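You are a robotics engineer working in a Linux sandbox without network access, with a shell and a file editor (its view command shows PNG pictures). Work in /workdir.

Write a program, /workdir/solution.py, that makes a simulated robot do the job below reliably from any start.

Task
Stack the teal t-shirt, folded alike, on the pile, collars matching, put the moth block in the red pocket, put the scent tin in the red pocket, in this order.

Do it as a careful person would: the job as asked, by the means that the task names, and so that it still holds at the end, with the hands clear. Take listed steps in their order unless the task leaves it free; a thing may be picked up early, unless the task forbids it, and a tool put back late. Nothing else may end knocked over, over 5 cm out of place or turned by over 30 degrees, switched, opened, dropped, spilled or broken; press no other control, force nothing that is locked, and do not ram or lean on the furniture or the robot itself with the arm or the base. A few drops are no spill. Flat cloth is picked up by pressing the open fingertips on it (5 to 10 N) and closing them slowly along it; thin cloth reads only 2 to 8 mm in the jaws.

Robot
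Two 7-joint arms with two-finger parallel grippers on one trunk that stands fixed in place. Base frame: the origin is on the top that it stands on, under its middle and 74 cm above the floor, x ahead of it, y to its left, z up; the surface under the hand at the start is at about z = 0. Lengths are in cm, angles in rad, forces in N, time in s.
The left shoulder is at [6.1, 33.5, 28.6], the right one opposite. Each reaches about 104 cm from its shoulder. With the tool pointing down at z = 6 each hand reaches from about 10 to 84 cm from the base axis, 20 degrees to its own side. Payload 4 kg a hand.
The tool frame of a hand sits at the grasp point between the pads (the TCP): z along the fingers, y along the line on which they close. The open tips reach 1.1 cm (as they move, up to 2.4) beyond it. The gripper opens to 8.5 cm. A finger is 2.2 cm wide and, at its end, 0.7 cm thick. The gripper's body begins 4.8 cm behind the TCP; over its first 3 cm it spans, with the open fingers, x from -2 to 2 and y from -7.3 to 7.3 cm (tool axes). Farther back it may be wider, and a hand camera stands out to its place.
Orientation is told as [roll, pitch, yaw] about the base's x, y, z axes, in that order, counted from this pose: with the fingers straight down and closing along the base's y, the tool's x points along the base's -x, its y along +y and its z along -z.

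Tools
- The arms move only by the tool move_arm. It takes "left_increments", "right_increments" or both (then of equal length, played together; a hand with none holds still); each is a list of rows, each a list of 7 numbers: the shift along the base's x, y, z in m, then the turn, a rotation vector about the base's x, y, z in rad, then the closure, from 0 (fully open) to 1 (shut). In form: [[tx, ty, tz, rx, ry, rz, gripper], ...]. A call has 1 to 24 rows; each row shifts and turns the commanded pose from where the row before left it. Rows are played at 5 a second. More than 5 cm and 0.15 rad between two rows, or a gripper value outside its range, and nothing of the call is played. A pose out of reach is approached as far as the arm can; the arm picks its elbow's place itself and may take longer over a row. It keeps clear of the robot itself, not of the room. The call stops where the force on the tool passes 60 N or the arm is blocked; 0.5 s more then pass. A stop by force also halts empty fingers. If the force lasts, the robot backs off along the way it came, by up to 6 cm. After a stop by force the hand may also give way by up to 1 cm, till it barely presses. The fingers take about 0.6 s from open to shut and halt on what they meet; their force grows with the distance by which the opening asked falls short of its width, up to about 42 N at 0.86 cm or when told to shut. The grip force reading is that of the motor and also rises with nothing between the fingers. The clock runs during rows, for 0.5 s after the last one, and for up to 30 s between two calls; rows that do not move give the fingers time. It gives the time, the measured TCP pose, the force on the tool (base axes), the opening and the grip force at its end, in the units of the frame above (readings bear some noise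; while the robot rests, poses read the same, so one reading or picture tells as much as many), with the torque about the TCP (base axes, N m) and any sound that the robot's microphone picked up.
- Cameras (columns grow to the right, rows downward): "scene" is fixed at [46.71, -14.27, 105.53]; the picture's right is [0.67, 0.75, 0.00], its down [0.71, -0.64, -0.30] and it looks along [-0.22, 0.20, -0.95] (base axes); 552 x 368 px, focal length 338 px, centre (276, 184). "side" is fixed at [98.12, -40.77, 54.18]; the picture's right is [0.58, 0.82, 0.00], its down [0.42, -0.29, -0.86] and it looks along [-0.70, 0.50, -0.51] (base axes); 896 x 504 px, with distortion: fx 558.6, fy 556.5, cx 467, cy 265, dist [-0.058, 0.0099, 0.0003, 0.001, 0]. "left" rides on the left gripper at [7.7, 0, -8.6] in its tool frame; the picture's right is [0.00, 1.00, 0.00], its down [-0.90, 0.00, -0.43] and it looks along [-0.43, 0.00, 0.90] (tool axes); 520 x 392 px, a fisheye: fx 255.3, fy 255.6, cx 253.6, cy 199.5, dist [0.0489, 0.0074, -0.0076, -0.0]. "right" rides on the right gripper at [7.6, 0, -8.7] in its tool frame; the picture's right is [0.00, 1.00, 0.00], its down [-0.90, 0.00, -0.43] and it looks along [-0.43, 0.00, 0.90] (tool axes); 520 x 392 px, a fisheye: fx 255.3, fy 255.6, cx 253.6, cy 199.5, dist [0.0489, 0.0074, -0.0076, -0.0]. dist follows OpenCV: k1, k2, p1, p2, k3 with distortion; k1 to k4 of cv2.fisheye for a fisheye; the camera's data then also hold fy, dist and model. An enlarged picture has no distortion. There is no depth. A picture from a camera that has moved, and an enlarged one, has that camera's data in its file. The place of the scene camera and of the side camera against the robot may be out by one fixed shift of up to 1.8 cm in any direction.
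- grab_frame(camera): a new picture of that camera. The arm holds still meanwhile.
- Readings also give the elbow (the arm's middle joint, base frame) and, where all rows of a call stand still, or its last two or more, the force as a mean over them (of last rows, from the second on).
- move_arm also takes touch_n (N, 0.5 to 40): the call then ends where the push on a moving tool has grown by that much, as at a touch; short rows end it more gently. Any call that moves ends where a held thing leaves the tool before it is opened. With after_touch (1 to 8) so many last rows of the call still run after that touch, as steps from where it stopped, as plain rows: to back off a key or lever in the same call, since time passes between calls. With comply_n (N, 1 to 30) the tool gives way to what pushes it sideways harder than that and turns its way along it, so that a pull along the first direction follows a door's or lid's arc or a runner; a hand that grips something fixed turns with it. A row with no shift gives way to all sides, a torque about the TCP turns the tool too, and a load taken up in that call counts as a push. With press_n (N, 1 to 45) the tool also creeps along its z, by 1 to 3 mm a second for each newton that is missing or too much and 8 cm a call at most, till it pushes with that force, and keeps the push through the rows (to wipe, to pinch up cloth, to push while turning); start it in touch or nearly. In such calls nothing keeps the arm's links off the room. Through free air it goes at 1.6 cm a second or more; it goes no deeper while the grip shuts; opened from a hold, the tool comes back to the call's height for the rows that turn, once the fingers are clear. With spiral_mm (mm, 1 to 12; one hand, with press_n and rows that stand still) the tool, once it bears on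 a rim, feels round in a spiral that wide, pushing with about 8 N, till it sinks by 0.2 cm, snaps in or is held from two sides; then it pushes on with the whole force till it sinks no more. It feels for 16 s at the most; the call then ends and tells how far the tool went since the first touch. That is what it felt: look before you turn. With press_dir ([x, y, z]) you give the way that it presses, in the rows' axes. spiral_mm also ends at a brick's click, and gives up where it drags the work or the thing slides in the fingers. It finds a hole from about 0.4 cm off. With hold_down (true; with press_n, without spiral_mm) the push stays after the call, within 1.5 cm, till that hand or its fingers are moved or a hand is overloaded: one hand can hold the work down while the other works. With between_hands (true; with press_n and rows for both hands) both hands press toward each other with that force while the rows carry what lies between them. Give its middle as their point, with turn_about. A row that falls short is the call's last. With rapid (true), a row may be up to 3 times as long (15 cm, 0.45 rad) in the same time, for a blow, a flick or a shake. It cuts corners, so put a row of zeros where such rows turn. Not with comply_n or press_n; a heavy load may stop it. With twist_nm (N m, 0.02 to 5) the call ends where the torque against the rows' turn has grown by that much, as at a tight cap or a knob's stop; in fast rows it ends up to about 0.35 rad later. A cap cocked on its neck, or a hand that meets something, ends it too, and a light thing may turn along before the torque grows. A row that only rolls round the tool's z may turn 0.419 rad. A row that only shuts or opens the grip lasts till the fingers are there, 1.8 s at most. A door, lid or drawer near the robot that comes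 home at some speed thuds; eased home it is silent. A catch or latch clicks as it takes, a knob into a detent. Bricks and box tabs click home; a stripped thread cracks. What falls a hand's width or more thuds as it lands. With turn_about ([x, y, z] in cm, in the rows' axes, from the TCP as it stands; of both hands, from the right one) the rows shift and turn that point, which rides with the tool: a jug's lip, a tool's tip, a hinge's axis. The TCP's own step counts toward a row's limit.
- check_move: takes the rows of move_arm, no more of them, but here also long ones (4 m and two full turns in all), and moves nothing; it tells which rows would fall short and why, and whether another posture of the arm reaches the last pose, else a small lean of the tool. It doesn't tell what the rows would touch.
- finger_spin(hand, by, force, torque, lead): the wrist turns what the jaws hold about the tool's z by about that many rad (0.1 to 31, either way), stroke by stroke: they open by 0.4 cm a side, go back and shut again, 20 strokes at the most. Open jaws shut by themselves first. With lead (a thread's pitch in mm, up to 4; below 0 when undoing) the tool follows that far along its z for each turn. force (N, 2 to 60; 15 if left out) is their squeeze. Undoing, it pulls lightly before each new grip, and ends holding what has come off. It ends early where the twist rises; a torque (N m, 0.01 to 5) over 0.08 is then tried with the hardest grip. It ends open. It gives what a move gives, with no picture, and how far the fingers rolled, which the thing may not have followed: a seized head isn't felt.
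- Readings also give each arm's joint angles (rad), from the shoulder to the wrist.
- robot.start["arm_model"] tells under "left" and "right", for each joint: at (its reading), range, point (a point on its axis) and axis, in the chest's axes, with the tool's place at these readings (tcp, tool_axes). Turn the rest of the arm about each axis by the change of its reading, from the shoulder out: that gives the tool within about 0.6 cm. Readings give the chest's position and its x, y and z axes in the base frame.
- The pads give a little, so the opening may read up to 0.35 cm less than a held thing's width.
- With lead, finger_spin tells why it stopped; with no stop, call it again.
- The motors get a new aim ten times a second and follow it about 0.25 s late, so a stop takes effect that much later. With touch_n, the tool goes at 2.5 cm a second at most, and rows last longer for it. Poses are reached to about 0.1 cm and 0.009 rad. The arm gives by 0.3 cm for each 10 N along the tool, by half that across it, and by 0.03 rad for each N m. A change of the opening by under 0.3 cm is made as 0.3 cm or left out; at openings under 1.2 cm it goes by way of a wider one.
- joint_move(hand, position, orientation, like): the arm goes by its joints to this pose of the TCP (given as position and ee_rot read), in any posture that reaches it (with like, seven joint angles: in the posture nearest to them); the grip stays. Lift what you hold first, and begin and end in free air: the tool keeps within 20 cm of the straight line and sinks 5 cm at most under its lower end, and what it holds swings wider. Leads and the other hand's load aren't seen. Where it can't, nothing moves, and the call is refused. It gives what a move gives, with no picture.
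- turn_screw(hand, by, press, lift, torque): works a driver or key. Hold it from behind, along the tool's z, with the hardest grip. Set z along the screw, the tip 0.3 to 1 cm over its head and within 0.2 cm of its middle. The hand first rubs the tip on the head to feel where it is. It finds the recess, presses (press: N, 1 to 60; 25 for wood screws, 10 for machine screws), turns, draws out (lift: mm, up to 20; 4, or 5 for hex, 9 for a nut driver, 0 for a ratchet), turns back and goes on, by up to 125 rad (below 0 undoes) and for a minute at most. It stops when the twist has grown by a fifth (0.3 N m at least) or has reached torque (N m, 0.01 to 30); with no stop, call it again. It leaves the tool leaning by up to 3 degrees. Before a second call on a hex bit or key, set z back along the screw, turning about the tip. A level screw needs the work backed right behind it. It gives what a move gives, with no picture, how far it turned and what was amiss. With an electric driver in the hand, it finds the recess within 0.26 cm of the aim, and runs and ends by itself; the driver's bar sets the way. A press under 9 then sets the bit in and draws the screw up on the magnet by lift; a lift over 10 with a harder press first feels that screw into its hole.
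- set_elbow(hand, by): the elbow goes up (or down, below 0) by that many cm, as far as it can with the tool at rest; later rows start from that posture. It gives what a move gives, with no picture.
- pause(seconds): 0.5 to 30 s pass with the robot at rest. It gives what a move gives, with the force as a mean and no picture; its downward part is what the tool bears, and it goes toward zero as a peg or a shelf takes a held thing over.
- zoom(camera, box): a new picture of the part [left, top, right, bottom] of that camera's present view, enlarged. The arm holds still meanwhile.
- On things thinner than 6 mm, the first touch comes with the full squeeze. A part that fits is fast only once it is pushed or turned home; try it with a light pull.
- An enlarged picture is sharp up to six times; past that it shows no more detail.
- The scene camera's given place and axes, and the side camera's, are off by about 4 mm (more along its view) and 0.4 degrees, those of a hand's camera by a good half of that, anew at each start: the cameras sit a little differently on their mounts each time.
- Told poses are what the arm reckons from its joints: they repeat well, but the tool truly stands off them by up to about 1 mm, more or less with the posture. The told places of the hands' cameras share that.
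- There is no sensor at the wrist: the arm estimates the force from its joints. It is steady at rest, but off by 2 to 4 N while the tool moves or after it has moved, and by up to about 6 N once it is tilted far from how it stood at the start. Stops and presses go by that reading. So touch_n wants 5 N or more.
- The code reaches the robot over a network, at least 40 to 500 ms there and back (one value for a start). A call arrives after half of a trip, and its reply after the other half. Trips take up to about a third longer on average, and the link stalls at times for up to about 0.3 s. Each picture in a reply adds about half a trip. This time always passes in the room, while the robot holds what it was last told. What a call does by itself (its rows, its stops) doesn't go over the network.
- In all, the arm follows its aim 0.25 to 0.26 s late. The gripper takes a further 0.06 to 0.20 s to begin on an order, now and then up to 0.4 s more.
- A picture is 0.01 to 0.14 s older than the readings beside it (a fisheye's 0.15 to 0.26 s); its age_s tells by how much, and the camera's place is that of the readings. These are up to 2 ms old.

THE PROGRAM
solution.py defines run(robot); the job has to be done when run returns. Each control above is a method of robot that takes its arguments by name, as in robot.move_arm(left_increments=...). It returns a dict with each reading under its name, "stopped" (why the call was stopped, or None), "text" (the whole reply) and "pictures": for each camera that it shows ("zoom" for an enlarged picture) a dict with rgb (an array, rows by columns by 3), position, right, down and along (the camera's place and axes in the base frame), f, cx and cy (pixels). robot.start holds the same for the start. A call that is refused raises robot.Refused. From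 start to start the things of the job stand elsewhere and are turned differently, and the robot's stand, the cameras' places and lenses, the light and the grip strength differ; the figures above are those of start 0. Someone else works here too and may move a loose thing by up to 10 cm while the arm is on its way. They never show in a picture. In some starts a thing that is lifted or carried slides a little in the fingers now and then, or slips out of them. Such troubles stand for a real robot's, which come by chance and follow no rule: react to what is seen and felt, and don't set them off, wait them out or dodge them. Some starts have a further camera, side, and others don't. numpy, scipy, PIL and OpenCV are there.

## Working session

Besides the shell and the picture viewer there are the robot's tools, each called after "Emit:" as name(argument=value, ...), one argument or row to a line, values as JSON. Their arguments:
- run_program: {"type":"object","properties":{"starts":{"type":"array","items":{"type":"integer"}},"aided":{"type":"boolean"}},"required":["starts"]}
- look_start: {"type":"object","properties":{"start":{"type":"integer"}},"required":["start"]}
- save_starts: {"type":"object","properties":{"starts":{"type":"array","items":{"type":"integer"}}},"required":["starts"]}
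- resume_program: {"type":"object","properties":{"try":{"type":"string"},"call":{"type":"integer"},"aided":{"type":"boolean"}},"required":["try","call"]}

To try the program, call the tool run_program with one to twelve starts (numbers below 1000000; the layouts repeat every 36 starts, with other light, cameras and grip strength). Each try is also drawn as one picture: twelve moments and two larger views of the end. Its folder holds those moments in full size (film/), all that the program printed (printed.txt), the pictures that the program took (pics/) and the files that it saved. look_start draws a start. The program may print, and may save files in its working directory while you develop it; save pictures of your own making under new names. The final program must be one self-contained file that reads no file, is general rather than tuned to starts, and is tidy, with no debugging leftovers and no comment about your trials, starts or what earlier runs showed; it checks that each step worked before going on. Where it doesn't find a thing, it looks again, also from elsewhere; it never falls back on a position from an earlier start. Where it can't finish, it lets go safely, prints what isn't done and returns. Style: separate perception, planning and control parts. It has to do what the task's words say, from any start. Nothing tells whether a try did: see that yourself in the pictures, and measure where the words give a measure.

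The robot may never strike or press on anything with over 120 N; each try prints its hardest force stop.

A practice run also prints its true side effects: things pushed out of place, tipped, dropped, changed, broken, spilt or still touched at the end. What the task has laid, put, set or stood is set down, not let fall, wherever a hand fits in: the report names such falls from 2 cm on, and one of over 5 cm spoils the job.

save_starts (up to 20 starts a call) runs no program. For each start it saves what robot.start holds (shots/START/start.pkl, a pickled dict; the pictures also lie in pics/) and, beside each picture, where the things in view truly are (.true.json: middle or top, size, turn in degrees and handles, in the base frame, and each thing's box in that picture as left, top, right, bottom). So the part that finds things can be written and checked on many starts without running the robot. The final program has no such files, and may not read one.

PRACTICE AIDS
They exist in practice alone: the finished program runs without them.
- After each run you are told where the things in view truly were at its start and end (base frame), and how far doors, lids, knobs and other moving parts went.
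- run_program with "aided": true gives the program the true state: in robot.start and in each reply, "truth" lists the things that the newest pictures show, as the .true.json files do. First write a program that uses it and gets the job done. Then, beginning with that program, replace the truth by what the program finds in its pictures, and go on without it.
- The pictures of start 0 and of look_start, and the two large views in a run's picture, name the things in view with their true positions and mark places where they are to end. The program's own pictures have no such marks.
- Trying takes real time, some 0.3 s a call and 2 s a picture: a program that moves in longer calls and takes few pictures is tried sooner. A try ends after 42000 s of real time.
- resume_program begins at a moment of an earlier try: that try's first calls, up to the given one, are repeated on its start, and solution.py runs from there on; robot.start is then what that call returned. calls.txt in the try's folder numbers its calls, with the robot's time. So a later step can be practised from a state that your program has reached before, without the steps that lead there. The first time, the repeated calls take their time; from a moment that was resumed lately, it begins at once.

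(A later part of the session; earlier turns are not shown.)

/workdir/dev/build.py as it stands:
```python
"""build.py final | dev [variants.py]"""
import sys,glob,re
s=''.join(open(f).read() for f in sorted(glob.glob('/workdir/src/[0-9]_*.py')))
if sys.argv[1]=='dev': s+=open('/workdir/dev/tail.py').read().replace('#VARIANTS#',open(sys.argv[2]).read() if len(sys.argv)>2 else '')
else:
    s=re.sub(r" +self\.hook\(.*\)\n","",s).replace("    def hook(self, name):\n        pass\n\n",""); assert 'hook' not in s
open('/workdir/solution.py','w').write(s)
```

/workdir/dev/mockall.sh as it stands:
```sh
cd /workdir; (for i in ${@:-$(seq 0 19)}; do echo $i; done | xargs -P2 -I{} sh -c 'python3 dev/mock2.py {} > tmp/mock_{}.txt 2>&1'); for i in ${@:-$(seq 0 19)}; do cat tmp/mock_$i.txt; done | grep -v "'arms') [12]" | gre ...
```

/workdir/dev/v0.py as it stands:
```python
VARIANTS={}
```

```bash
cd /workdir && cat src/2_planning.py
```

```text
# ------------------------------------------------------------------------------- planning

LEANS = np.array(sorted(np.arange(-1.0, 1.4, 0.02), key=abs))
UPRIGHT = np.zeros(2)
MAST = Frame(np.array([2.0, 0.0]), 0.0, 4.2, 4.2)
SLANT = 0.6
PLAY = 2.0


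@dataclass(frozen=True)
class SideFold:
    """How far from the shirt's middle each hand turns it over, how far the sleeve goes towards
    the hem, how high the hands let go, and how far each strokes the cloth as it does."""
    side: int
    mirror: dict
    hemward: float
    end_height: float
    sweep: dict


FIRST_FOLD = SideFold(-1, {'right': 9.0, 'left': 9.2}, 1.2, 1.1, {'right': 3.0, 'left': 5.0})
SECOND_FOLD = SideFold(1, {'right': 9.7, 'left': 9.55}, 0.0, 2.4, {'right': 1.5, 'left': 3.0})


@dataclass
class Pose:
    """A hand: where its shut fingertips are, the heading of its camera side, the lean of its
    fingers (a level vector as long as the angle, pointing where the tips do) and its opening."""
    xy: np.ndarray
    z: float
    heading: float
    lean: np.ndarray = field(default_factory=lambda: UPRIGHT)
    gap: float = 0.0

    def but(self, **changes):
        return replace(self, **changes)

    def moved(self, shift=0.0, rise=0.0, **changes):
        return replace(self, xy=self.xy + shift, z=self.z + rise, **changes)

    def towards(self, other, share):
        return Pose(**{key: value + (getattr(other, key) - value) * share for key, value in vars(self).items()})

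    @property
    def rotation(self):
        return leaning(self.lean) * Rotation.from_euler('z', self.heading + np.pi)

    @property
    def tcp(self):
        return np.r_[self.xy, self.z] + TCP_TO_TIP * self.rotation.apply([0, 0, 1])


@dataclass
class Pinch:
    """An open hand on the cloth, and its slide while it shuts, which keeps one finger in place."""
    pose: Pose
    slide: np.ndarray


@dataclass
class Table:
    far: float
    left: float
    obstacles: list

    def room(self, points):
        """How far points are from obstacles; cloth may lie somewhat nearer to the table's edges."""
        edges = [self.far + 2 - points[..., 0], self.left + 2 - points[..., 1]]
        return np.min(edges + [obstacle.distance(points) for obstacle in self.obstacles], 0)


def leaning(lean):
    return Rotation.from_rotvec([lean[1], -lean[0], 0])


def bearing(hand, xy):
    return angle(xy - SHOULDER[hand][:2])


def within_reach(hand, xy, z, lean):
    """Whether the arm, with its elbow up, reaches these fingertip places with room to spare."""
    tilt = norm(lean)
    level = np.sinc(tilt / np.pi)[..., None] * lean
    out = xy - WRIST_TO_TIP * level - SHOULDER[hand][:2]
    up = z + WRIST_TO_TIP * np.cos(tilt) - SHOULDER[hand][2]
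    radius = norm(out) + 1e-6
    span = np.hypot(radius, up)
    bend = np.arccos(np.clip((span ** 2 + FOREARM ** 2 - UPPER_ARM ** 2) / (2 * span * FOREARM), -1, 1))
    pitch = np.arctan2(up, radius) - bend
    wrist = np.cos(pitch) * (out * level).sum(-1) / radius - np.sin(pitch) * np.cos(tilt)
    return (span > 26.3) & (span < 71.5) & (radius > 14) & (wrist > np.cos(1.9))


def least_lean(hand, xy, z, axis, base=UPRIGHT):
    """The smallest lean along `axis`, on top of `base`, that brings a place within reach."""
    fits = within_reach(hand, xy[..., None, :], z, base + LEANS[:, None] * axis[..., None, :])
    return np.where(fits.any(-1), LEANS[fits.argmax(-1)], np.inf)


def reaching(hand, pose, axis=None):
    """The pose with as much more lean as the arm needs (along `axis` if that serves, else outward),
    and turned no farther than the wrist can."""
    for way in ([] if axis is None else [axis]) + [unit(bearing(hand, pose.xy))]:
        amount = least_lean(hand, pose.xy, pose.z, way, pose.lean)
        if np.isfinite(amount):
            lean = pose.lean + amount * way
            out = bearing(hand, pose.xy - WRIST_TO_TIP * np.sinc(norm(lean) / np.pi) * lean)
            return pose.but(lean=lean, heading=np.clip(pose.heading, out - WRIST_TURN, out + WRIST_TURN))
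    raise Trouble(f'the {hand} hand cannot reach {np.round(pose.xy)}')


def kept_apart(poses, ways, span=KNUCKLE_SPAN):
    """Both hands, leaning their fingertips inward along `ways` till their knuckles clear each other."""
    for _ in range(12):
        left, right = (poses[hand].xy - KNUCKLE_HEIGHT * poses[hand].lean for hand in HANDS)
        if norm(left - right) > span:
            break
        poses = {hand: reaching(hand, pose.but(lean=pose.lean + 0.03 * ways[hand])) for hand, pose in poses.items()}
    return poses


def look_pose(hand, xy, z):
    return reaching(hand, Pose(np.asarray(xy, float) - [5, 0], z, 0.0, np.array([0.12, 0]), FULL_GAP))


def plan_pinch(hand, anchor, inward, gap, near_heading):
    """A pinch with one finger on `anchor` and the other closing on it in the direction `inward`.

    The hand leans only about its closing line, so that both fingertips bear on the table."""
    heading = near_heading + wrap(inward + np.pi / 2 - near_heading, np.pi)
    heading = bearing(hand, anchor) + wrap(heading - bearing(hand, anchor))
    pose = Pose(anchor - unit(inward) * gap / 2, 0.5, heading, gap=gap)
    return Pinch(reaching(hand, pose, unit(heading)), unit(inward) * (gap / 2 - 0.25))


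def plan_tip_pinches(right, left):
    """Pinches just inside two tips of a heap, closing along the line between them where the arms allow."""
    line = angle(left.origin - right.origin)
    pinches = {}
    for hand, tip, depth in (('right', right, 1.8), ('left', left, 2.2)):
        point = tip.at(depth)
        heading = line - np.pi / 2 if within_reach(hand, point, 0.5, UPRIGHT) else bearing(hand, point)
        pinches[hand] = plan_plain_pinch(hand, point, heading, tip.along)
    pinches['right'].pose = clear_of_left_arm(pinches['right'].pose, pinches['left'].pose)
    return pinches


def clear_of_left_arm(right, left):
    """The right hand, leaning about its closing line till its wrist stands back from the left arm."""
    outward = unit(right.heading) * np.sign(np.cos(right.heading - bearing('right', right.xy)))
    for _ in range(8):
        if gap_between({'left': left, 'right': right}) > 2.5:
            break
        right = right.but(lean=right.lean + 0.06 * outward)
    return reaching('right', right)


def plan_plain_pinch(hand, point, heading, inward):
    pose = reaching(hand, Pose(point - 0.3 * inward, 0.5, heading, gap=4.0), unit(heading))
    return Pinch(pose, 0.6 * inward)


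def plan_single_pinch(outline, table, favoured):
    """One hand and its pinch at an end of the cloth, towards the `favoured` side and clear of other things."""
    offsets = outline - outline.mean(0)
    inward = -offsets / norm(offsets)[:, None]
    points = outline + 1.8 * inward
    best = np.argmax(3 * np.minimum(table.room(points), 4) + 0.3 * norm(offsets) + offsets @ favoured)
    hand = 'left' if points[best, 1] > -20 else 'right'
    return {hand: plan_plain_pinch(hand, points[best], bearing(hand, points[best]), inward[best])}


def plan_hem_pinches(outline, hem, is_face_up):
    """Pinches at the hem's corners, the way round that lays the shirt on its face."""
    facing = wrap(hem.yaw + np.pi * is_face_up)
    if abs(facing) > 2.2:
        raise Trouble('the hem cannot be taken that way round')
    pinches = {}
    for hand in HANDS:
        side = SIDE[OTHER[hand] if is_face_up else hand]
        anchor = corner_of(outline, hem, -1, side) + 2.2 * hem.along - 1.6 * side * hem.across
        pinches[hand] = plan_pinch(hand, anchor, hem.yaw, 3.2, facing - np.copysign(np.pi / 2, facing))
    return pinches


def plan_side_pinches(outline, shirt, side):
    """The right hand takes the hem's corner on this side of the shirt, the left hand the sleeve."""
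    inward = shirt.yaw - side * np.pi / 2
    corner = corner_of(outline, shirt, -1, side) + 2.2 * shirt.along + 2.2 * unit(inward)
    sleeve = side_edges(outline, shirt, SLEEVE_STATION - 1, SLEEVE_STATION + 1.1)[:, 1 if side > 0 else 2]
    reach = np.abs(sleeve).mean()
    return {'right': plan_pinch('right', corner, inward, 3.4, shirt.yaw),
            'left': plan_pinch('left', shirt.at(SLEEVE_STATION, side * (reach - 2.6)), inward, 3.8, shirt.yaw)}


def plan_shoulder_pinches(outline, strip):
    """Pinches that close slantwise on the two shoulders of the folded strip."""
    pinches = {}
    for hand, side in SIDE.items():
        outward = strip.yaw + side * SLANT
        anchor = corner_of(outline, strip, 1, side) - 2.7 * unit(outward) - 0.9 * side * strip.across
        pinches[hand] = plan_pinch(hand, anchor, outward + np.pi, 4.2, outward + side * np.pi / 2)
    poses = {hand: pinch.pose for hand, pinch in pinches.items()}
    poses = kept_apart(poses, {hand: -unit(pose.heading) for hand, pose in poses.items()}, KNUCKLE_SPAN + 2.1)
    return {hand: Pinch(poses[hand], pinches[hand].slide) for hand in HANDS}


def plan_fold_pinches(outline, packet, bite):
    pinches = {}
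    for hand, side in SIDE.items():
        anchor = corner_of(outline, packet, 1, side) - bite * packet.along - 1.8 * side * packet.across
        pinches[hand] = plan_pinch(hand, anchor, packet.yaw + np.pi, bite + 2.0, packet.yaw + side * np.pi / 2)
    return pinches


def abreast(held, middle, facing, span, z, turn):
    """Both hands side by side, facing one way, each turned by `turn` from its pose in `held`."""
    return {hand: reaching(hand, Pose(middle + side * span / 2 * perp(unit(facing)), z, held[hand].heading + turn))
            for hand, side in SIDE.items()}


def stance(held):
    """The middle of two hands, the way that they face, and their span."""
    line = held['left'].xy - held['right'].xy
    return (held['left'].xy + held['right'].xy) / 2, angle(perp(-line)), norm(line)


def plan_approach(above):
    """Higher poses from which the hands close in on their places, with room for each arm to swing there."""
    _, facing, span = stance(above)
    poses = {}
    for hand, pose in above.items():
        crossing = np.clip(-SIDE[hand] * pose.xy[1] - 12, 0, 14)
        aside = max(9 - span / 2, 0) * perp(unit(facing)) + [0, crossing]
        poses[hand] = reaching(hand, pose.moved(SIDE[hand] * aside, 8.0))
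    return poses


def choose_lane(table):
    """The right end of a clear lane across the table."""
    x = min(table.far - 25, 46.0)
    shirt_end = np.array([[x - 13, 8], [x + 4, 8], [x + 18, 11]])
    y = next((y for y in range(-12, 20) if table.room(shirt_end + [0, y]).min() > 5), 0)
    return np.array([x, y], float)


def plan_hoist(held, place, span, z):
    """Lift the shirt and hold it over a place, across the lane, with the left hand farther out."""
    middle, facing, width = stance(held)
    turn = -np.pi / 2 - facing
    return [{hand: reaching(hand, pose.but(z=10.0)) for hand, pose in held.items()},
            abreast(held, (middle + place) / 2, facing + 0.3 * turn, (width + span) / 2, z - 2, 0.3 * turn),
            abreast(held, place, -np.pi / 2, span, z, turn)]


def plan_drag(held, shift):
    """Draw the hanging shirt leftward along the lane while letting it down."""
    middle, facing, span = stance(held)
    stops = [abreast(held, middle + [0, 0.12 * shift], facing, span, held['left'].z - 7, 0),
             abreast(held, middle + [0, shift], facing, min(span - 1, 38), 3, 0)]
    stops[-1]['right'] = reaching('right', stops[-1]['right'].but(lean=np.array([0, 0.35])))
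    return stops


def plan_trail(hand, held, table):
    """Lift the shirt clear with one hand and trail it out leftward along the lane."""
    first = choose_lane(table) + [-6, 4]
    last = np.array([first[0], min(first[1] + (54 if hand == 'left' else 42), table.left - 5)])
    stops = ((held.xy, 46), (first, 55), (0.93 * first + 0.07 * last, 46), (0.1 * first + 0.9 * last, 4), (last, 1.5))
    return [{hand: reaching(hand, Pose(xy, z, bearing(hand, xy)))} for xy, z in stops]


def arm_line(hand, xy, z, lean):
    """Points along the arm, from its shoulder to the hand, with the elbow up."""
    tilt = norm(lean)
    tip = np.c_[xy, np.full(len(xy), z)]
    wrist = tip + WRIST_TO_TIP * np.c_[-np.sinc(tilt / np.pi)[:, None] * lean, np.cos(tilt)]
    span = norm(wrist - SHOULDER[hand])[:, None]
    out = (wrist - SHOULDER[hand]) / span
    up = np.array([0, 0, 1]) - out[:, 2:] * out
    part = (span ** 2 + UPPER_ARM ** 2 - FOREARM ** 2) / (2 * span)
    elbow = SHOULDER[hand] + part * out + np.sqrt(np.maximum(UPPER_ARM ** 2 - part ** 2, 0)) * up / norm(up)[:, None]
    joints = [np.broadcast_to(SHOULDER[hand], tip.shape), elbow, wrist, (wrist + tip) / 2]
    return np.stack([a + (b - a) * share for a, b in zip(joints, joints[1:]) for share in np.linspace(0, 1, 7)], 1)


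def arm_gap(left, right):
    return norm(left[:, :, None] - right[:, None]).min((1, 2)) - 2 * ARM_RADIUS


def gap_between(poses):
    return arm_gap(*(arm_line(hand, poses[hand].xy[None], 3.0, poses[hand].lean[None]) for hand in HANDS))[0]


def if_feasible(table, plan, *arguments):
    """The two pinches that `plan` gives, if they are in reach and clear of each other and of other things."""
    try:
        pinches = plan(*arguments)
    except Trouble:
        return None
    poses = {hand: pinches[hand].pose for hand in HANDS}
    room = min(table.room(pose.xy) for pose in poses.values())
    return pinches if gap_between(poses) > 1.5 and room > 3.2 and stance(poses)[2] > 17 else None


def strain(grips):
    """How awkward it is for both hands to be at their places at once, each leaning along its axis."""
    cost, lines = 0.0, {}
    for hand, (xy, axis) in grips.items():
        lean = np.clip(least_lean(hand, xy, 0.5, axis), -1.5, 1.5)
        cost += lean ** 2 + 0.5 * np.maximum(15.5 - norm(xy - SHOULDER[OTHER[hand]][:2]), 0) ** 2
        lines[hand] = arm_line(hand, xy, 3.0, lean[:, None] * axis)
    mast = np.min([MAST.distance(line[..., :2]).min(1) for line in lines.values()], 0) - ARM_RADIUS
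    return cost + 0.02 * np.maximum(5 - np.minimum(arm_gap(*lines.values()), mast), 0) ** 2


def choose_folding_site(table):
    """Where the hem's middle is to lie, and the shirt's direction: in the clear and in easy reach."""
    grid = np.meshgrid(np.arange(16, 38.0), np.arange(-8, 28.0), np.arange(0, 0.75, 0.1))
    x, y, yaw = (values.ravel() for values in grid)
    sites = Frame(np.c_[x, y], yaw)
    room = np.min([table.room(sites.at(a, share * np.interp(a, *zip(*SHIRT_SHAPE))))
                   for a in np.linspace(SHIRT_SHAPE[0][0], SHIRT_LENGTH, 13) for share in np.linspace(-1, 1, 7)], 0)
    clear = room > min(3.0, room.max() - 1.0)
    sites, room = Frame(sites.origin[clear], yaw[clear]), room[clear]
    cost = np.maximum(3.5 - room, 0) ** 2 - 0.002 * np.minimum(room, 6)
    cost += 0.1 * (sites.yaw - 0.3) ** 2 + 1e-4 * (sites.origin[:, 1] - 2) ** 2
    hem = {hand: sites.at(-1, side * 14.5) for hand, side in SIDE.items()}
    cost += 0.3 * strain({hand: (xy, unit(bearing(hand, xy))) for hand, xy in hem.items()})
    for side in SIDE.values():
        cost += strain({'right': (sites.at(2, side * 15), sites.along),
                        'left': (sites.at(SLEEVE_STATION, side * 19.5), sites.along)})
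    cost += strain({hand: (sites.at(40.5, side * 8.5), perp(unit(sites.yaw + side * SLANT)))
                    for hand, side in SIDE.items()})
    cost += 3 * np.maximum(sites.yaw + np.pi / 2 - SLANT - bearing('left', sites.at(-3, 9)) - 2.6, 0) ** 2
    best = cost.argmin()
    return Frame(sites.origin[best], sites.yaw[best])


def plan_lay_flat(held, hem, site):
    """Lift the shirt by its hem, turn it to the site and draw it back, so that it trails out flat."""
    middle, facing, span = stance(held)
    turn = wrap(site.yaw - facing)
    above = (middle + 12 * hem.along) * 0.6 + site.at(46) * 0.4
    lift = [abreast(held, middle + 8 * hem.along, facing, span, 18, 0),
            abreast(held, above, facing + turn / 2, span + 0.5, 44, turn / 2),
            abreast(held, site.at(48), site.yaw, span + 1, 45, turn)]
    lay = [abreast(held, site.at(station), site.yaw, span + stretch, z, turn)
           for station, z, stretch in ((44, 38, 1), (26, 20, 1), (6, 3, 0.5), (2, 0.7, 0))]
    return lift, lay


def plan_side_fold(held, shirt, fold):
    """Arcs that turn one side of the shirt over.

    The shoulders are folded a little narrower than the hem, since they spread again while the shirt hangs."""
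    hemward = {'right': 0.0, 'left': fold.hemward}
    stops = []
    for phase in np.linspace(0, np.pi, 7)[1:]:
        stops.append({})
        for hand, pose in held.items():
            radius = fold.side * shirt.local(pose.xy)[1] - fold.mirror[hand]
            shift = -(fold.side * radius * shirt.across + hemward[hand] / 2 * shirt.along) * (1 - np.cos(phase))
            rise = max(0.8 * radius, 2.5) * np.sin(phase) + fold.end_height * phase / np.pi
            stops[-1][hand] = reaching(hand, pose.moved(shift, rise))
    return stops


def sweeping(hand, pose, way, sweep, lift=0.0):
    """A release in which the hand opens towards the cloth's free edge and strokes the pinched tuck flat."""
    return [reaching(hand, pose.moved(way * shift, lift + rise, gap=5.0))
            for shift, rise in ((2.3, 0), (2.3 + sweep, 0.3), (3.0 + sweep, 7))]


def plan_fold_release(hand, pose, frame):
    """As the fingers open they rise clear of the packet, the more so if they lean, lest they drag it along."""
    dip = 2.5 * abs(pose.lean @ frame.along) + 1.1 * abs(pose.lean @ frame.across)
    return sweeping(hand, pose, frame.along, 2.0, 1.2 + dip)


def by_shoulders(held, middle, facing, z, bend):
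    """Both hands at the shoulders of the folded strip, turned so that the cloth leaves them untwisted.

    `bend` goes from -1 (the strip lies behind them) by 0 (it hangs) to 1 (it lies ahead)."""
    span = stance(held)[2] + 0.6 + 1.4 * max(bend, 0)
    poses = {}
    for hand, side in SIDE.items():
        xy = middle + side * span / 2 * perp(unit(facing))
        heading = facing + side * (np.pi / 2 - bend * SLANT)
        hanging = SLANT * unit(facing - side * np.pi / 2)
        lying = UPRIGHT if bend > 0 else held[hand].lean
        poses[hand] = reaching(hand, Pose(xy, z, heading, hanging + abs(bend) * (lying - hanging)))
    return kept_apart(poses, {hand: -side * perp(unit(facing)) for hand, side in SIDE.items()})


def plan_doubling(held, strip):
    """Carry the shoulders over to the hem's end, so that the strip doubles into a packet as long as the pile."""
    start, across = strip.local(stance(held)[0])
    fold = strip.length - PILE_LENGTH - 0.9
    end = fold - PILE_LENGTH + strip.length - start - 2.4
    top = 0.85 * (start - fold)
    skew = wrap(stance(held)[1] - strip.yaw)
    stops = ((start - 2, 6, -0.7), (start - 9, 0.7 * top, -0.3), (fold + 1, top, 0), (fold - 7, 0.75 * top, 0.3),
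             (end + 2.5, 5.0, 0.8), (end, 1.4, 1))
    return [by_shoulders(held, strip.at(station, across), strip.yaw - bend * skew, z, bend)
            for station, z, bend in stops]


def by_fold(held, packet, frame, station, z):
    """Both hands as they hold the packet's fold, brought to a station along a frame."""
    grip = packet.local(stance(held)[0])[0]
    poses = {}
    for hand, side in SIDE.items():
        along, across = packet.local(held[hand].xy)
        xy = frame.at(station + along - grip, across + 0.3 * side)
        poses[hand] = reaching(hand, Pose(xy, z, frame.yaw + side * np.pi / 2))
    return poses


def plan_packet_lift(held, packet):
    hang = packet.local(stance(held)[0])[0]
    return [by_fold(held, packet, packet, hang - back, z)
            for back, z in ((1.5, 5), (7, 13), (10, hang + PILE_TOP + 3))]


def plan_stacking(held, packet, pile):
    """Hang the packet before the pile's collar end, then trail it out towards the far edge."""
    hang = packet.local(stance(held)[0])[0]
    collar_end = replace(pile, origin=pile.at(0.3 - packet.length / 2))
    stops = ((-3.5, hang + 2.5), (-1, hang - 1.2), (4.5, hang - 4), (hang - 6, 6.5), (hang - 2.5, 3.2), (hang, 2.0))
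    return [by_fold(held, packet, collar_end, station, PILE_TOP + z) for station, z in stops]


def plan_pats(pile):
    """Straight down and up again with the open fingertips, all over the stacked shirt."""
    poses = []
    for side in SIDE.values():
        for station in (8.8, 4.8, 0.8, -3.2, -7.7)[::side]:
            down = Pose(pile.at(station, side * 4.2), PILE_TOP + 0.7, pile.yaw, gap=5.0)
            up = reaching('right', down.moved(rise=4.8), pile.along)
            poses += [up, up, down.but(lean=up.lean), down.but(lean=up.lean), up, up]
    return poses


def plan_collar_pinch(outline, pile):
    """The right hand on the stacked shirt's collar, where the hem does not lie under it."""
    tip = pile.local(corner_of(outline, pile, -1, -0.4))
    point = pile.at(*np.clip(tip + [3.0, 0], [-9, -7], [9, 7]))
    return {'right': plan_plain_pinch('right', point, pile.yaw, pile.across)}


def plan_grasp(item, place, obstacles, tried):
    """The right hand round an item, leaning little, with its open fingertips just higher than the dish's rim.

    It closes on the item's middle along its length, unless a finger has no room or that has been tried in vain."""
    grid = np.meshgrid(np.linspace(0, 2 * np.pi, 20 if item.is_round else 4, endpoint=False), [0, -0.9, 0.9])
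    turns, shifts = (values.ravel() for values in grid)
    outward = bearing('right', place.origin)
    headings = outward + wrap(turns + (0 if item.is_round else place.yaw + np.pi / 2 - outward))
    hands = Frame(place.origin + shifts[:, None] * unit(headings), headings)
    gaps = np.where(np.abs(np.cos(turns)) > 0.5, item.length, item.width) + PLAY
    leans = least_lean('right', hands.origin, 1.0, hands.along)
    finger_backs = np.array([hands.at(edge, side * (gaps[:, None] / 2 + 1.0))
                             for edge in (-1.1, 0, 1.1) for side in SIDE.values()])
    room = np.min([obstacle.distance(finger_backs).min(0) for obstacle in obstacles], 0)
    repeats = sum((np.abs(np.cos(headings - old.heading)) > 0.6) * (norm(old.xy - place.origin) < 1.5) for old in tried)
    cost = np.abs(leans) + 0.05 * np.abs(headings - outward / 2) - 0.7 * gaps + 2 * np.abs(shifts) + 3 * repeats
    cost[room < 0] = np.inf
    best = cost.argmin()
    if not np.isfinite(cost[best]):
        raise Trouble(f'the fingers cannot get at the {item.name}')
    drawn_back = gaps[best] ** 2 / 60
    z = DISH_RIM + 0.3 - drawn_back + 1.1 * abs(np.sin(leans[best]))
    return Pose(hands.origin[best], z, headings[best], leans[best] * hands.along[best], gaps[best])


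def choose_spots(item, span, pocket, taken):
    """Places and their heights to set down an item that is held `span` wide, best first.

    The last is on the table, where one that is held askew or by its width can be taken afresh."""
    spots = sorted((pocket.at(station) for station in (3.0, -6.0, 7.5)),
                   key=lambda spot: -min([6.0] + [norm(spot - xy) for xy in taken]))
    fits = item.is_round or abs(span - item.length) < 0.5
    return [(spot, POCKET_FLOOR) for spot in spots if fits] + [(pocket.at(-6, 11), 0.0)]


def plan_delivery(held, pocket, spot, floor):
    """The way from a grasp to just over a spot, by the pocket's near end, and the pose to let go in."""
    lean = held.lean @ unit(held.heading)
    heading = angle(pocket.across if lean < 0.05 else -pocket.across)
    down = Pose(spot, held.z - DISH_FLOOR + floor, heading, lean * unit(heading), held.gap)
    low, high = held.moved(rise=2.5), down.but(z=held.z + POCKET_RIM + 1.2)
    gate = high.but(xy=pocket.at(-pocket.length / 2 - 6))
    way = [low.towards(gate, share).but(z=high.z) for share in np.linspace(0.25, 1, 4)]
    return [reaching('right', pose) for pose in [low, *way, high]], reaching('right', down)
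```

```bash
cd /workdir && cat src/3_control.py src/4_job.py
```

```text
# -------------------------------------------------------------------------------- control

class Arms:
    """Moves the two hands through poses and reads what they feel and see."""

    def __init__(self, robot):
        self.robot = robot
        self.reading = robot.start
        self.gap = {hand: self.width(hand) for hand in HANDS}
        self.pinched = {}

    def width(self, hand):
        return self.reading[f'{hand}_grip_width']

    def pose(self, hand):
        rotation = Rotation.from_euler('xyz', self.reading[f'{hand}_ee_rot'])
        fingers = rotation.apply([0, 0, -1])
        lean = fingers[:2] / np.sinc(np.arccos(np.clip(-fingers[2], -1, 1)) / np.pi)
        tip = np.array(self.reading[f'{hand}_position']) + TCP_TO_TIP * fingers
        heading = angle((leaning(lean).inv() * rotation).apply([-1, 0, 0]))
        by_wrist = bearing(hand, tip[:2]) - SIDE[hand] * self.reading[f'{hand}_joint angles'][6]
        return Pose(tip[:2], tip[2], by_wrist + wrap(heading - by_wrist), lean, self.gap[hand])

    def poses(self):
        return {hand: self.pose(hand) for hand in HANDS}

    def look(self, hand):
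        return View(self.robot.grab_frame(camera=hand)['pictures'][hand])

    def swing(self, hand, pose):
        """Takes an empty hand through free air to a pose, with its elbow up."""
        out = bearing(hand, pose.xy - WRIST_TO_TIP * pose.lean)
        posture = [-SIDE[hand] * out, 0.4, 0, 1.6, 0, 0.9, -SIDE[hand] * (pose.heading - out)]
        try:
            self.reading = self.robot.joint_move(hand=hand, position=pose.tcp.tolist(),
                                                 orientation=pose.rotation.as_euler('xyz').tolist(),
                                                 like=[float(joint) for joint in posture])
        except self.robot.Refused:
            self.follow({hand: pose})

    @staticmethod
    def rows_between(start, goal, step, count):
        """Equally many rows for each hand, at least `count` and none longer than `step`."""
        while True:
            rows = {}
            for hand in start:
                path = [start[hand].towards(goal[hand], share) for share in np.linspace(0, 1, count + 1)]
                rows[hand] = np.array([[*(b.tcp - a.tcp) / 100, *(b.rotation * a.rotation.inv()).as_rotvec(),
                                        np.clip(1 - b.gap / FULL_GAP, 0, 1)] for a, b in zip(path, path[1:])])
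            every = np.vstack(list(rows.values()))
            turning = max(abs(goal[hand].heading - start[hand].heading) for hand in start) / count
            excess = max(norm(every[:, :3]).max() * 100 / step, norm(every[:, 3:6]).max() / 0.148, turning)
            if excess <= 1:
                return rows
            count = max(count + 1, int(count * excess))

    def follow(self, *stops, step=4.9, counts=(), **options):
        """Moves one or both hands through stops; `counts` are the least rows for the first legs."""
        now = {hand: self.pose(hand) for hand in stops[0]}
        rows = {hand: [] for hand in now}
        for index, stop in enumerate(stops):
            leg = self.rows_between(now, stop, step, counts[index] if index < len(counts) else 1)
            for hand in rows:
                rows[hand] += leg[hand].tolist()
            now = stop
        for first in range(0, len(next(iter(rows.values()))), 24):
            self.reading = self.robot.move_arm(
                **{f'{hand}_increments': rows[hand][first:first + 24] for hand in rows}, **options)
            self.gap.update({hand: pose.gap for hand, pose in now.items()})
            if self.reading['stopped']:
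                if 'touch_n' not in options:
                    raise Trouble(f'a move was stopped: {self.reading["stopped"]}')
                return

    def miss(self, goals):
        """How far the hands are from where they should be."""
        return max(norm(self.pose(hand).tcp - goal.tcp) for hand, goal in goals.items())

    def rise(self, z, hands=HANDS):
        low = {hand: reaching(hand, self.pose(hand).but(z=z)) for hand in hands if self.pose(hand).z < z - 1}
        if low:
            self.follow(low)

    def holds_cloth(self, hand):
        return self.gap[hand] == 0 and self.width(hand) > 0.08

    def holds_item(self, hand):
        return self.width(hand) > self.gap[hand] + 0.3

    def pinch(self, pinches, surface):
        """Lowers the open fingertips onto the cloth and shuts them along it under a light push."""
        empty = pinches
        for attempt in range(3):
            down = {hand: pinch.pose.moved(0.3 * attempt * pinch.slide).but(
                z=surface + 0.7 + 1.1 * np.sin(norm(pinch.pose.lean))) for hand, pinch in empty.items()}
            if attempt:
                self.follow({hand: self.pose(hand).moved(rise=3.0) for hand in down},
                            {hand: pose.moved(rise=3.0) for hand, pose in down.items()})
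            self.follow(down)
            if self.miss(down) > 1.2:
                raise Trouble('the hands did not get to the cloth')
            now = {hand: self.pose(hand) for hand in empty}
            shut = {hand: now[hand].moved(pinch.slide, gap=0.0) for hand, pinch in empty.items()}
            self.follow(now, shut, counts=(4, 5), press_n=7)
            self.pinched = {hand: self.pose(hand) for hand in pinches}
            empty = {hand: pinch for hand, pinch in pinches.items() if not self.holds_cloth(hand)}
            if not empty:
                return self.pinched
        raise Trouble('the fingers caught no cloth')

    def carry(self, stops, **options):
        self.follow(*stops, **options)
        for hand in stops[0]:
            if not self.holds_cloth(hand):
                raise Trouble(f'the {hand} hand has lost the cloth')

    def stretch(self, limit):
        """Draws the hands apart in small steps till the cloth between them is taut."""
        pulls = []
        while len(pulls) < 2 or pulls[-1] < min(pulls) + 1.5 or pulls[-1] < 2.0:
            _, facing, span = stance(self.poses())
            if span > limit:
                return
            leftward = perp(unit(facing))
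            self.carry([{hand: reaching(hand, pose.moved(0.4 * SIDE[hand] * leftward))
                         for hand, pose in self.poses().items()}])
            pulls.append(np.mean([-SIDE[hand] * (self.reading[f'{hand}_ft_force'][:2] @ leftward) for hand in HANDS]))

    def release(self, paths):
        self.follow(*(dict(zip(paths, poses)) for poses in zip(*paths.values())), counts=(3, 2))

    def let_go(self):
        """Lowers whatever the hands still hold, opens them and lifts them clear, as far as they can go."""
        for hand, pose in self.poses().items():
            if pose.gap < self.width(hand) - 0.08 and pose.z > 2.5:
                with suppress(Trouble):
                    self.follow({hand: reaching(hand, pose.but(z=1.0))}, touch_n=10)
        with suppress(Trouble):
            self.follow({hand: pose.but(gap=min(max(self.width(hand) + 1.5, 5.0), FULL_GAP))
                         for hand, pose in self.poses().items()}, counts=(3,))
        with suppress(Trouble):
            self.rise(16)


# -------------------------------------------------------------------------------- the job

class Job:
    """Looks, decides what comes next, has it done, and looks again."""

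    LOOKOUTS = ((31, -28), (50, -35), (28, -52), (24, -12), (48, -12), (50, -56))

    def __init__(self, robot):
        self.arms = Arms(robot)
        self.table = self.pile = self.pocket = None
        self.shirt_at = np.array([44.0, 32.0])
        self.flat = None
        self.is_untouched, self.is_stacked = True, False
        self.steps_left = 30
        self.loose_side = np.zeros(2)
        self.times_laid = self.thin_grips = self.trails_due = self.times_shaken = 0
        self.has_seemed_moved = False
        self.places, self.stowed, self.grasps_tried = {}, {}, []
        self.shortcomings = []

    def park(self, hand, out=36):
        rest = look_pose(hand, (38, SIDE[hand] * out), 36.0)
        if self.arms.miss({hand: rest}) > 12:
            self.arms.rise(12, [hand])
            self.arms.swing(hand, rest)

    def look_down(self, hand, xy, z=44.0):
        """A picture from above a place, with the other hand out of the way."""
        self.arms.rise(12)
        self.park(OTHER[hand])
        if self.arms.width(hand) < FULL_GAP - 0.5:
            self.arms.follow({hand: self.arms.pose(hand).moved(rise=1.0, gap=FULL_GAP)})
        self.arms.swing(hand, look_pose(hand, xy, z))
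        return self.arms.look(hand)

    # the scene

    def on_table(self, point):
        return point[0] < self.table.far and self.tray.distance(point) > -0.3

    def survey(self):
        views = []
        for lookout in self.LOOKOUTS:
            views.append(self.look_down('right', lookout))
            self.pocket = find_pocket(views[-1])
            self.pile = find_pile(views[-1])
            if self.pile and self.pocket:
                break
        else:
            raise Trouble('the pile and the red pocket were not found')
        views.append(self.look_down('right', self.pile.at(0, 4), 38.0))
        self.update_tray(views[-1])
        far = find_table_edge(views[-1], 0)
        view = self.look_down('left', self.shirt_at)
        self.table = Table(max(far, find_table_edge(view, 0)), find_table_edge(view, 1), [])
        outline = find_shirt(view, 0.3)
        if outline is not None:
            self.shirt_at = outline.mean(0)
        for item in (BLOCK, TIN):
            found = (find_item(view, item, DISH_FLOOR, self.on_table) for view in views)
            self.places[item] = next((place for place in found if place), None) or self.locate(item)
        self.table.obstacles = self.obstacles()

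    def update_tray(self, view):
        self.pocket = find_pocket(view) or self.pocket
        self.pile = find_pile(view) or self.pile
        if abs(self.pile.yaw - self.pocket.yaw) < 0.08:
            self.pile.yaw = self.pocket.yaw

    @property
    def tray(self):
        return Frame(self.pocket.at(0, -TRAY_SIZE[1] / 2 + POCKET_SIZE[1] / 2 + 0.75), self.pocket.yaw, *TRAY_SIZE)

    def obstacles(self):
        block, tin = (self.places[item].origin for item in (BLOCK, TIN))
        return [Frame((block + tin) / 2, angle(tin - block), *DISH_SIZE), self.tray,
                Frame(SHOULDER['left'][:2], 0.0, 11, 11), Frame(np.array([2.0, 0.0]), 0.0, 11, 10)]

    # the shirt

    def see_shirt(self):
        """A view from right above the shirt, and its outline."""
        for spot in (None, None, (44, 30), (40, 0), (40, -30), (30, 40), None):
            aim = self.shirt_at if spot is None else np.array(spot, float)
            view = self.look_down('left' if aim[1] > -10 else 'right', aim)
            outline = find_shirt(view, 0.3)
            if outline is not None:
                self.shirt_at = (outline.min(0) + outline.max(0)) / 2
                is_heap = np.ptp(outline, axis=0).max() < 32
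                if view.sees_whole(outline, 0.3) and norm(self.shirt_at - aim) < (4 if is_heap else 12):
                    return view, outline
        raise Trouble('the teal t-shirt was not found')

    def take_cloth(self, pinches, outline, surface=0.0, hover=6.0):
        """Goes to both pinches, makes sure that the cloth has not been moved meanwhile, and takes it."""
        above = {hand: reaching(hand, pinch.pose.but(z=hover)) for hand, pinch in pinches.items()}
        approach = plan_approach(above)
        for hand in sorted(HANDS, key=lambda hand: norm(self.arms.pose(hand).xy - outline.mean(0))):
            self.arms.swing(hand, approach[hand])
        self.arms.follow(above, counts=(3,))
        is_there = [still_there(self.arms.look(hand), outline, pinches[hand].pose.xy, surface + 0.3) for hand in HANDS]
        if not all(is_there) and not self.has_seemed_moved:
            self.has_seemed_moved = True
            raise Trouble('the shirt seems to have been moved')
        self.has_seemed_moved = False
        return self.arms.pinch(pinches, surface)

    def drop_at_end(self, hands):
        """Lets go of the shirt at the left end of the lane, along which it now lies."""
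        self.arms.release({hand: [self.arms.pose(hand).moved(rise=rise, gap=7.0) for rise in (0, 7)] for hand in hands})
        self.forget_shape(choose_lane(self.table) + [0, 22])
        self.loose_side = np.array([0, -1])

    def forget_shape(self, shirt_at):
        self.shirt_at, self.flat, self.is_untouched = shirt_at, None, False
        self.loose_side, self.times_laid, self.thin_grips = np.zeros(2), 0, 0

    def open_up(self, outline, hem):
        """Shakes the shirt out by two tips; a folded or tangled one is first trailed out by its loose end."""
        first, second = find_tips(outline, hem, self.loose_side)
        pinches = (if_feasible(self.table, plan_tip_pinches, first, second)
                   or if_feasible(self.table, plan_tip_pinches, second, first))
        if pinches and (hem or not self.trails_due):
            self.shake_out(outline, pinches)
            self.times_shaken += 1
            self.trails_due = 2 * (self.times_shaken % 5 == 0)
        else:
            self.fetch(plan_single_pinch(outline, self.table, self.loose_side))
            self.trails_due, self.times_shaken = max(self.trails_due - 1, 0), 0

    def shake_out(self, outline, pinches):
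        """Hangs the shirt from two tips (in a heap that is untouched, its cuffs) and lays it along the lane."""
        held = self.take_cloth(pinches, outline, hover=10.0)
        span, z = (CUFF_SPAN, 36) if self.is_untouched else (min(stance(held)[2] - 1, 44), 42)
        self.arms.carry(plan_hoist(held, choose_lane(self.table), span, z))
        if not self.is_untouched:
            self.arms.stretch(46)
        self.hook('hoisted')
        self.arms.carry(plan_drag(self.arms.poses(), 33 if self.is_untouched else 41))
        self.drop_at_end(HANDS)

    def fetch(self, pinches):
        """Takes the shirt with one hand, feeling for how high it lies, and trails it out."""
        (hand, pinch), = pinches.items()
        self.park(OTHER[hand], 56)
        self.arms.swing(hand, reaching(hand, pinch.pose.but(z=14.0)))
        self.arms.follow({hand: pinch.pose}, touch_n=8)
        self.arms.pinch(pinches, max(self.arms.pose(hand).z - 0.5, 0.0))
        self.trail_out(hand)

    def trail_out(self, hand):
        self.park(OTHER[hand], 56)
        self.arms.carry(plan_trail(hand, self.arms.pose(hand), self.table))
        self.drop_at_end([hand])

    def lay_flat(self, outline, hem, pinches):
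        site = choose_folding_site(self.table)
        held = self.take_cloth(pinches, outline)
        lift, lay = plan_lay_flat(held, hem, site)
        self.arms.carry(lift)
        self.hook('hem up')
        self.arms.carry(lay)
        self.arms.release({hand: sweeping(hand, pose, -site.along, 2.5) for hand, pose in self.arms.poses().items()})
        self.shirt_at = site.at(SHIRT_LENGTH / 2)
        self.flat = site
        self.times_laid += 1

    def fold_side(self, outline, shirt, fold):
        held = self.take_cloth(plan_side_pinches(outline, shirt, fold.side), outline)
        self.trails_due = 2
        self.arms.carry(plan_side_fold(held, shirt, fold), step=3.5)
        self.arms.release({hand: sweeping(hand, pose, -fold.side * shirt.across, fold.sweep[hand])
                           for hand, pose in self.arms.poses().items()})

    def double(self, outline, strip):
        self.hook('strip')
        held = self.take_cloth(plan_shoulder_pinches(outline, strip), outline, surface=0.4)
        stops = plan_doubling(held, strip)
        self.arms.carry(stops[:1], step=3.5)
        self.shirt_at = strip.at(8)
        self.arms.carry(stops[1:], step=3.5)
        self.arms.release({hand: sweeping(hand, pose, -unit(strip.yaw - SIDE[hand] * SLANT), 2.5)
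                           for hand, pose in self.arms.poses().items()})

    def take_packet(self, outline, packet):
        """Lifts the packet by its fold; if the fingers hold no more than its outer layers, puts it back."""
        held = self.take_cloth(plan_fold_pinches(outline, packet, 2.8 + 0.4 * self.thin_grips), outline, surface=0.4)
        lift = plan_packet_lift(held, packet)
        self.arms.carry(lift[:1], step=4.0)
        if min(self.arms.width(hand) for hand in HANDS) < 0.4 and self.thin_grips < 2:
            self.thin_grips += 1
            self.arms.follow({hand: pose.moved(0.5 * packet.along, 1.0) for hand, pose in held.items()})
            self.release_fold(packet)
            raise Trouble('the fingers caught only some layers of the fold')
        return held, lift[1:]

    def release_fold(self, frame):
        self.arms.release({hand: plan_fold_release(hand, pose, frame) for hand, pose in self.arms.poses().items()})

    def transfer(self, outline, packet):
        self.hook('packet')
        self.update_tray(self.look_down('right', self.pile.at(0, 4), 38.0))
        held, lift = self.take_packet(outline, packet)
        before_pile = plan_stacking(held, packet, self.pile)[0]
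        self.arms.carry(lift + [before_pile], step=4.0)
        self.hook('hanging')
        self.follow_pocket(find_pocket_by_end(self.arms.look('right'), self.pocket.yaw))
        self.arms.carry(plan_stacking(held, packet, self.pile), step=2.5)
        self.hook('laid')
        self.release_fold(self.pile)
        self.forget_shape(self.pile.origin)
        self.is_stacked = True

    def pat_down(self):
        self.hook('stacked')
        self.park('left')
        pats = plan_pats(self.pile)
        self.arms.swing('right', pats[0].moved(rise=4.0))
        self.arms.follow(*({'right': pose} for pose in pats))
        self.hook('patted')

    def take_off_pile(self, view):
        outline = find_shirt(view, PILE_TOP + 0.8)
        if outline is not None:
            self.fetch(plan_collar_pinch(outline, self.pile))

    def follow_pocket(self, pocket):
        """If the pocket has plainly been moved, the pile on the same tray has gone with it."""
        if pocket and 2.5 < norm(pocket.origin - self.pocket.origin) < 14:
            self.pile = replace(self.pile, origin=pocket.at(*self.pocket.local(self.pile.origin)), yaw=pocket.yaw)
            self.pocket = pocket

    def put_shirt_down(self):
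        """After a mishap: cloth that is still held high goes back to where it was taken, or is trailed out."""
        arms = self.arms
        holding = [hand for hand in HANDS if arms.holds_cloth(hand)]
        if any(arms.pose(hand).z > 7 for hand in holding):
            if arms.miss({hand: arms.pinched[hand] for hand in holding}) < 20:
                arms.follow({hand: arms.pinched[hand].moved(rise=0.5) for hand in holding})
            elif len(holding) == 1:
                self.trail_out(holding[0])
                self.trails_due = max(self.trails_due, 1)
        arms.let_go()

    def hook(self, name):
        pass

    def next_fold(self, outline):
        """The step that follows for a shirt lying face down at the folding site, if its shape calls for one."""
        shirt = find_hem(outline, self.flat.yaw, 21)
        if shirt and shirt.length > SHIRT_LENGTH - 4:
            if shirt.width > 29:
                self.flat = shirt
                return lambda: self.fold_side(outline, shirt, FIRST_FOLD)
            if shirt.width > PILE_WIDTH + 2.3 and self.flat.width:
                unfolded = replace(self.flat, origin=shirt.at(0, (shirt.width - self.flat.width) / 2))
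                return lambda: self.fold_side(outline, unfolded, SECOND_FOLD)
            strip = find_hem(outline, shirt.yaw, 36)
            if strip and -4.5 < strip.width - PILE_WIDTH < 2.3:
                return lambda: self.double(outline, strip)
        packet = find_packet(outline, self.flat.yaw)
        if packet and abs(packet.length - PILE_LENGTH) < 4 and -4.5 < packet.width - PILE_WIDTH < 3:
            return lambda: self.transfer(outline, packet)
        return None

    def advance_shirt(self, is_stuck):
        """Does the step that the shirt's present shape calls for."""
        view, outline = self.see_shirt()
        if is_stuck:
            self.trails_due = 1
            return self.open_up(outline, None)
        hem, is_face_up = find_open_hem(outline), shows_front(view, outline, 0.3)
        fold = self.flat and not (hem and is_face_up) and self.next_fold(outline)
        if fold:
            return fold()
        pinches = hem and self.times_laid < 2 and if_feasible(self.table, plan_hem_pinches, outline, hem, is_face_up)
        return self.lay_flat(outline, hem, pinches) if pinches else self.open_up(outline, hem)

    def fold_and_stack(self, on_pile):
        """Works on the shirt till it lies on the pile; `on_pile` is a view of it if it has to come off first."""
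        self.is_stacked, mishaps = False, 0
        while not self.is_stacked:
            if not self.steps_left:
                raise Trouble('the t-shirt could not be folded')
            self.steps_left -= 1
            try:
                if mishaps:
                    self.put_shirt_down()
                elif on_pile:
                    self.take_off_pile(on_pile)
                on_pile = None
                self.advance_shirt(is_stuck=mishaps >= 3)
                mishaps = 0
            except Trouble as trouble:
                print(f'Trying again: {trouble}.')
                mishaps += 1

    def stack_shirt(self):
        """Folds and stacks the shirt, and does it again while it lies badly and enough steps are left."""
        view = None
        while self.steps_left > 14:
            self.fold_and_stack(view)
            self.pat_down()
            view = self.look_down('right', self.pile.origin, 34.0)
            self.follow_pocket(find_pocket(view))
            fault = find_fault(view, self.pile)
            if not fault:
                return
            print(f'The t-shirt is not stacked neatly: {fault}.')
        self.shortcomings.append('stacking the teal t-shirt neatly')

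    # the block and the tin

    def locate(self, item):
        known = self.places.get(item)
        for spot in ([] if known is None else [known.origin + [4, 0]]) + list(self.LOOKOUTS):
            place = find_item(self.look_down('right', spot, 36.0), item, DISH_FLOOR, self.on_table)
            if place:
                return place
        raise Trouble(f'the {item.name} was not found')

    def choose_grasp(self, item):
        others = [place for other, place in self.places.items() if other != item]
        return plan_grasp(item, self.places[item], [self.tray, *others], self.grasps_tried)

    def hover_over(self, item):
        """Hovers over the item till it is seen right under the hand, and gives the grasp for it."""
        grasp = self.choose_grasp(item)
        for _ in range(5):
            self.arms.swing('right', reaching('right', grasp.moved(-9 * grasp.lean, 9.0)))
            view = self.arms.look('right')
            seen = {thing: find_item(view, thing, DISH_FLOOR, self.on_table) for thing in self.places}
            self.places.update({thing: place for thing, place in seen.items() if place})
            if not seen[item]:
                self.places[item] = self.locate(item)
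            aim, grasp = grasp, self.choose_grasp(item)
            if seen[item] and norm(grasp.xy - aim.xy) < 2.5:
                return grasp
        raise Trouble(f'the {item.name} does not keep its place')

    def pick(self, item):
        """Takes the item with a measured squeeze; if that meets nothing, it may be lying on its side."""
        grasp = self.hover_over(item)
        self.grasps_tried.append(grasp)
        above = grasp.moved(-3.5 * grasp.lean, 3.5)
        self.arms.follow({'right': above})
        self.arms.follow({'right': grasp}, touch_n=10)
        if self.arms.miss({'right': grasp}) > 0.6:
            self.arms.follow({'right': above})
            raise Trouble(f'the fingers did not get round the {item.name}')
        for span in (grasp.gap - PLAY, item.height):
            held = grasp.but(gap=span - 0.75)
            self.arms.follow({'right': held}, counts=(3,))
            if self.arms.holds_item('right'):
                self.grasps_tried = []
                return held
        raise Trouble(f'the fingers missed the {item.name}')

    def is_in_pocket(self, item):
        view = self.look_down('right', self.pocket.origin, 26.0)
        self.pocket = find_pocket(view) or self.pocket
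        place = find_item(view, item, POCKET_FLOOR, lambda point: self.pocket.distance(point) < -0.7)
        if place:
            self.stowed[item] = place.origin
        return place is not None

    def deliver(self, item, held):
        """Sets the held item down at the first spot where nothing is in its way."""
        arms = self.arms
        spots = choose_spots(item, arms.width('right'), self.pocket, self.stowed.values())
        for attempt, (spot, floor) in enumerate(spots):
            way, down = plan_delivery(held, self.pocket, spot, floor)
            if attempt:
                way = [arms.pose('right').but(z=way[-1].z), way[-1]]
            arms.follow(*({'right': pose} for pose in way), step=3.5)
            if not arms.holds_item('right'):
                raise Trouble(f'the {item.name} has slipped out of the hand')
            arms.follow({'right': down}, touch_n=9)
            if arms.miss({'right': down}) < 1.4:
                opened = arms.pose('right').but(gap=arms.width('right') + 1.5)
                arms.follow({'right': opened}, {'right': opened.moved(-6 * opened.lean, 6.0)}, counts=(3,))
                place = self.places[item]
                self.places[item] = replace(place, origin=spot, yaw=place.yaw + down.heading - held.heading)
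                return
        raise Trouble(f'the {item.name} could not be set down')

    def stow(self, item):
        for _ in range(7):
            if self.is_in_pocket(item):
                return
            try:
                self.deliver(item, self.pick(item))
            except Trouble as trouble:
                print(f'Trying again: {trouble}.')
                self.arms.let_go()
        if not self.is_in_pocket(item):
            raise Trouble(f'the {item.name} was not seen in the pocket')


def run(robot):
    job = Job(robot)
    steps = [('finding the things', job.survey),
             ('stacking the teal t-shirt on the pile', job.stack_shirt),
             ('putting the moth block in the red pocket', lambda: job.stow(BLOCK)),
             ('putting the scent tin in the red pocket', lambda: job.stow(TIN))]
    for index, (_, step) in enumerate(steps):
        try:
            step()
        except Exception as trouble:  # whatever went wrong, the hands are not left holding anything
            print(f'Stopped: {trouble}.')
            job.shortcomings += [name for name, _ in steps[index:]]
            job.arms.let_go()
            break
    print(f'Not done: {"; ".join(job.shortcomings)}.' if job.shortcomings else 'Done.')
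```

```bash
cd /workdir && python3 dev/build.py dev dev/v0.py && time bash dev/mockall.sh | cut -c1-170
```

```text
0 Done. |  [26. 18.] 0.1 far 71 left 62 clock 113
     ('pat_down', 'right j7') 2.86
1 Done. |  [24.  4.] 0.3 far 71 left 55 clock 112
     ('stow', 'right j7') -3.05
2 Done. |  [21.  8.] 0.4 far 71 left 69 clock 114
     ('double', 'left j4') 2.51 [23. 16. 10.]
3 Done. |  [24.  0.] 0.3 far 71 left 47 clock 114
4 Done. |  [24. -1.] 0.3 far 71 left 45 clock 114
5 Done. |  [23.  0.] 0.3 far 71 left 58 clock 114
6 Done. |  [24.  2.] 0.3 far 71 left 45 clock 113
7 Done. |  [26.  4.] 0.2 far 71 left 53 clock 113
8 Done. |  [24. -1.] 0.3 far 71 left 43 clock 114
9 Done. |  [19.  6.] 0.5 far 61 left 55 clock 113
     ('double', 'left j4') 2.51 [20. 14. 11.]
     ('double', 'left j7') -2.85
     ('see_shirt', 'left j7') -2.86
     ('transfer', 'left j7') -2.96
10 Done. |  [26. 18.] 0.0 far 71 left 66 clock 112
11 Done. |  [24.  2.] 0.2 far 71 left 44 clock 114
     ('double', 'arms') 3.0 ('fore', 'fore') L[61. 16.  4.] R[63.  4.  4.]
12 Done. |  [24. -1.] 0.3 far 71 left 57 clock 116
     ('shake_out', 'arms') 3.0 ('upper', 'fore') L[48. 45. 12.] R[29. 37. 12.]
13 Done. |  [24. -1.] 0.3 far 71 left 59 clock 116
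     ('transfer', 'left j7') -2.87
14 Done. |  [16.  5.] 0.2 far 61 left 55 clock 111
     ('double', 'left j4') 2.51 [19. 13. 10.]
     ('pat_down', 'right j7') 2.92
15 Done. |  [24.  1.] 0.3 far 71 left 47 clock 113
16 Done. |  [21.  7.] 0.7 far 61 left 57 clock 115
     ('double', 'left j4') 2.51 [22. 17. 12.]
     ('double', 'left j7') -2.94
     ('see_shirt', 'left j7') -2.86
     ('transfer', 'left j7') -2.97
17 Done. |  [26. 17.] 0.1 far 71 left 61 clock 113
18 Done. |  [24. -1.] 0.3 far 71 left 48 clock 117
     ('transfer', 'left j7') -2.87
19 Done. |  [26. 16.] 0.2 far 71 left 68 clock 112
real	1m28.416s
user	2m39.056s
sys	0m12.140s
```

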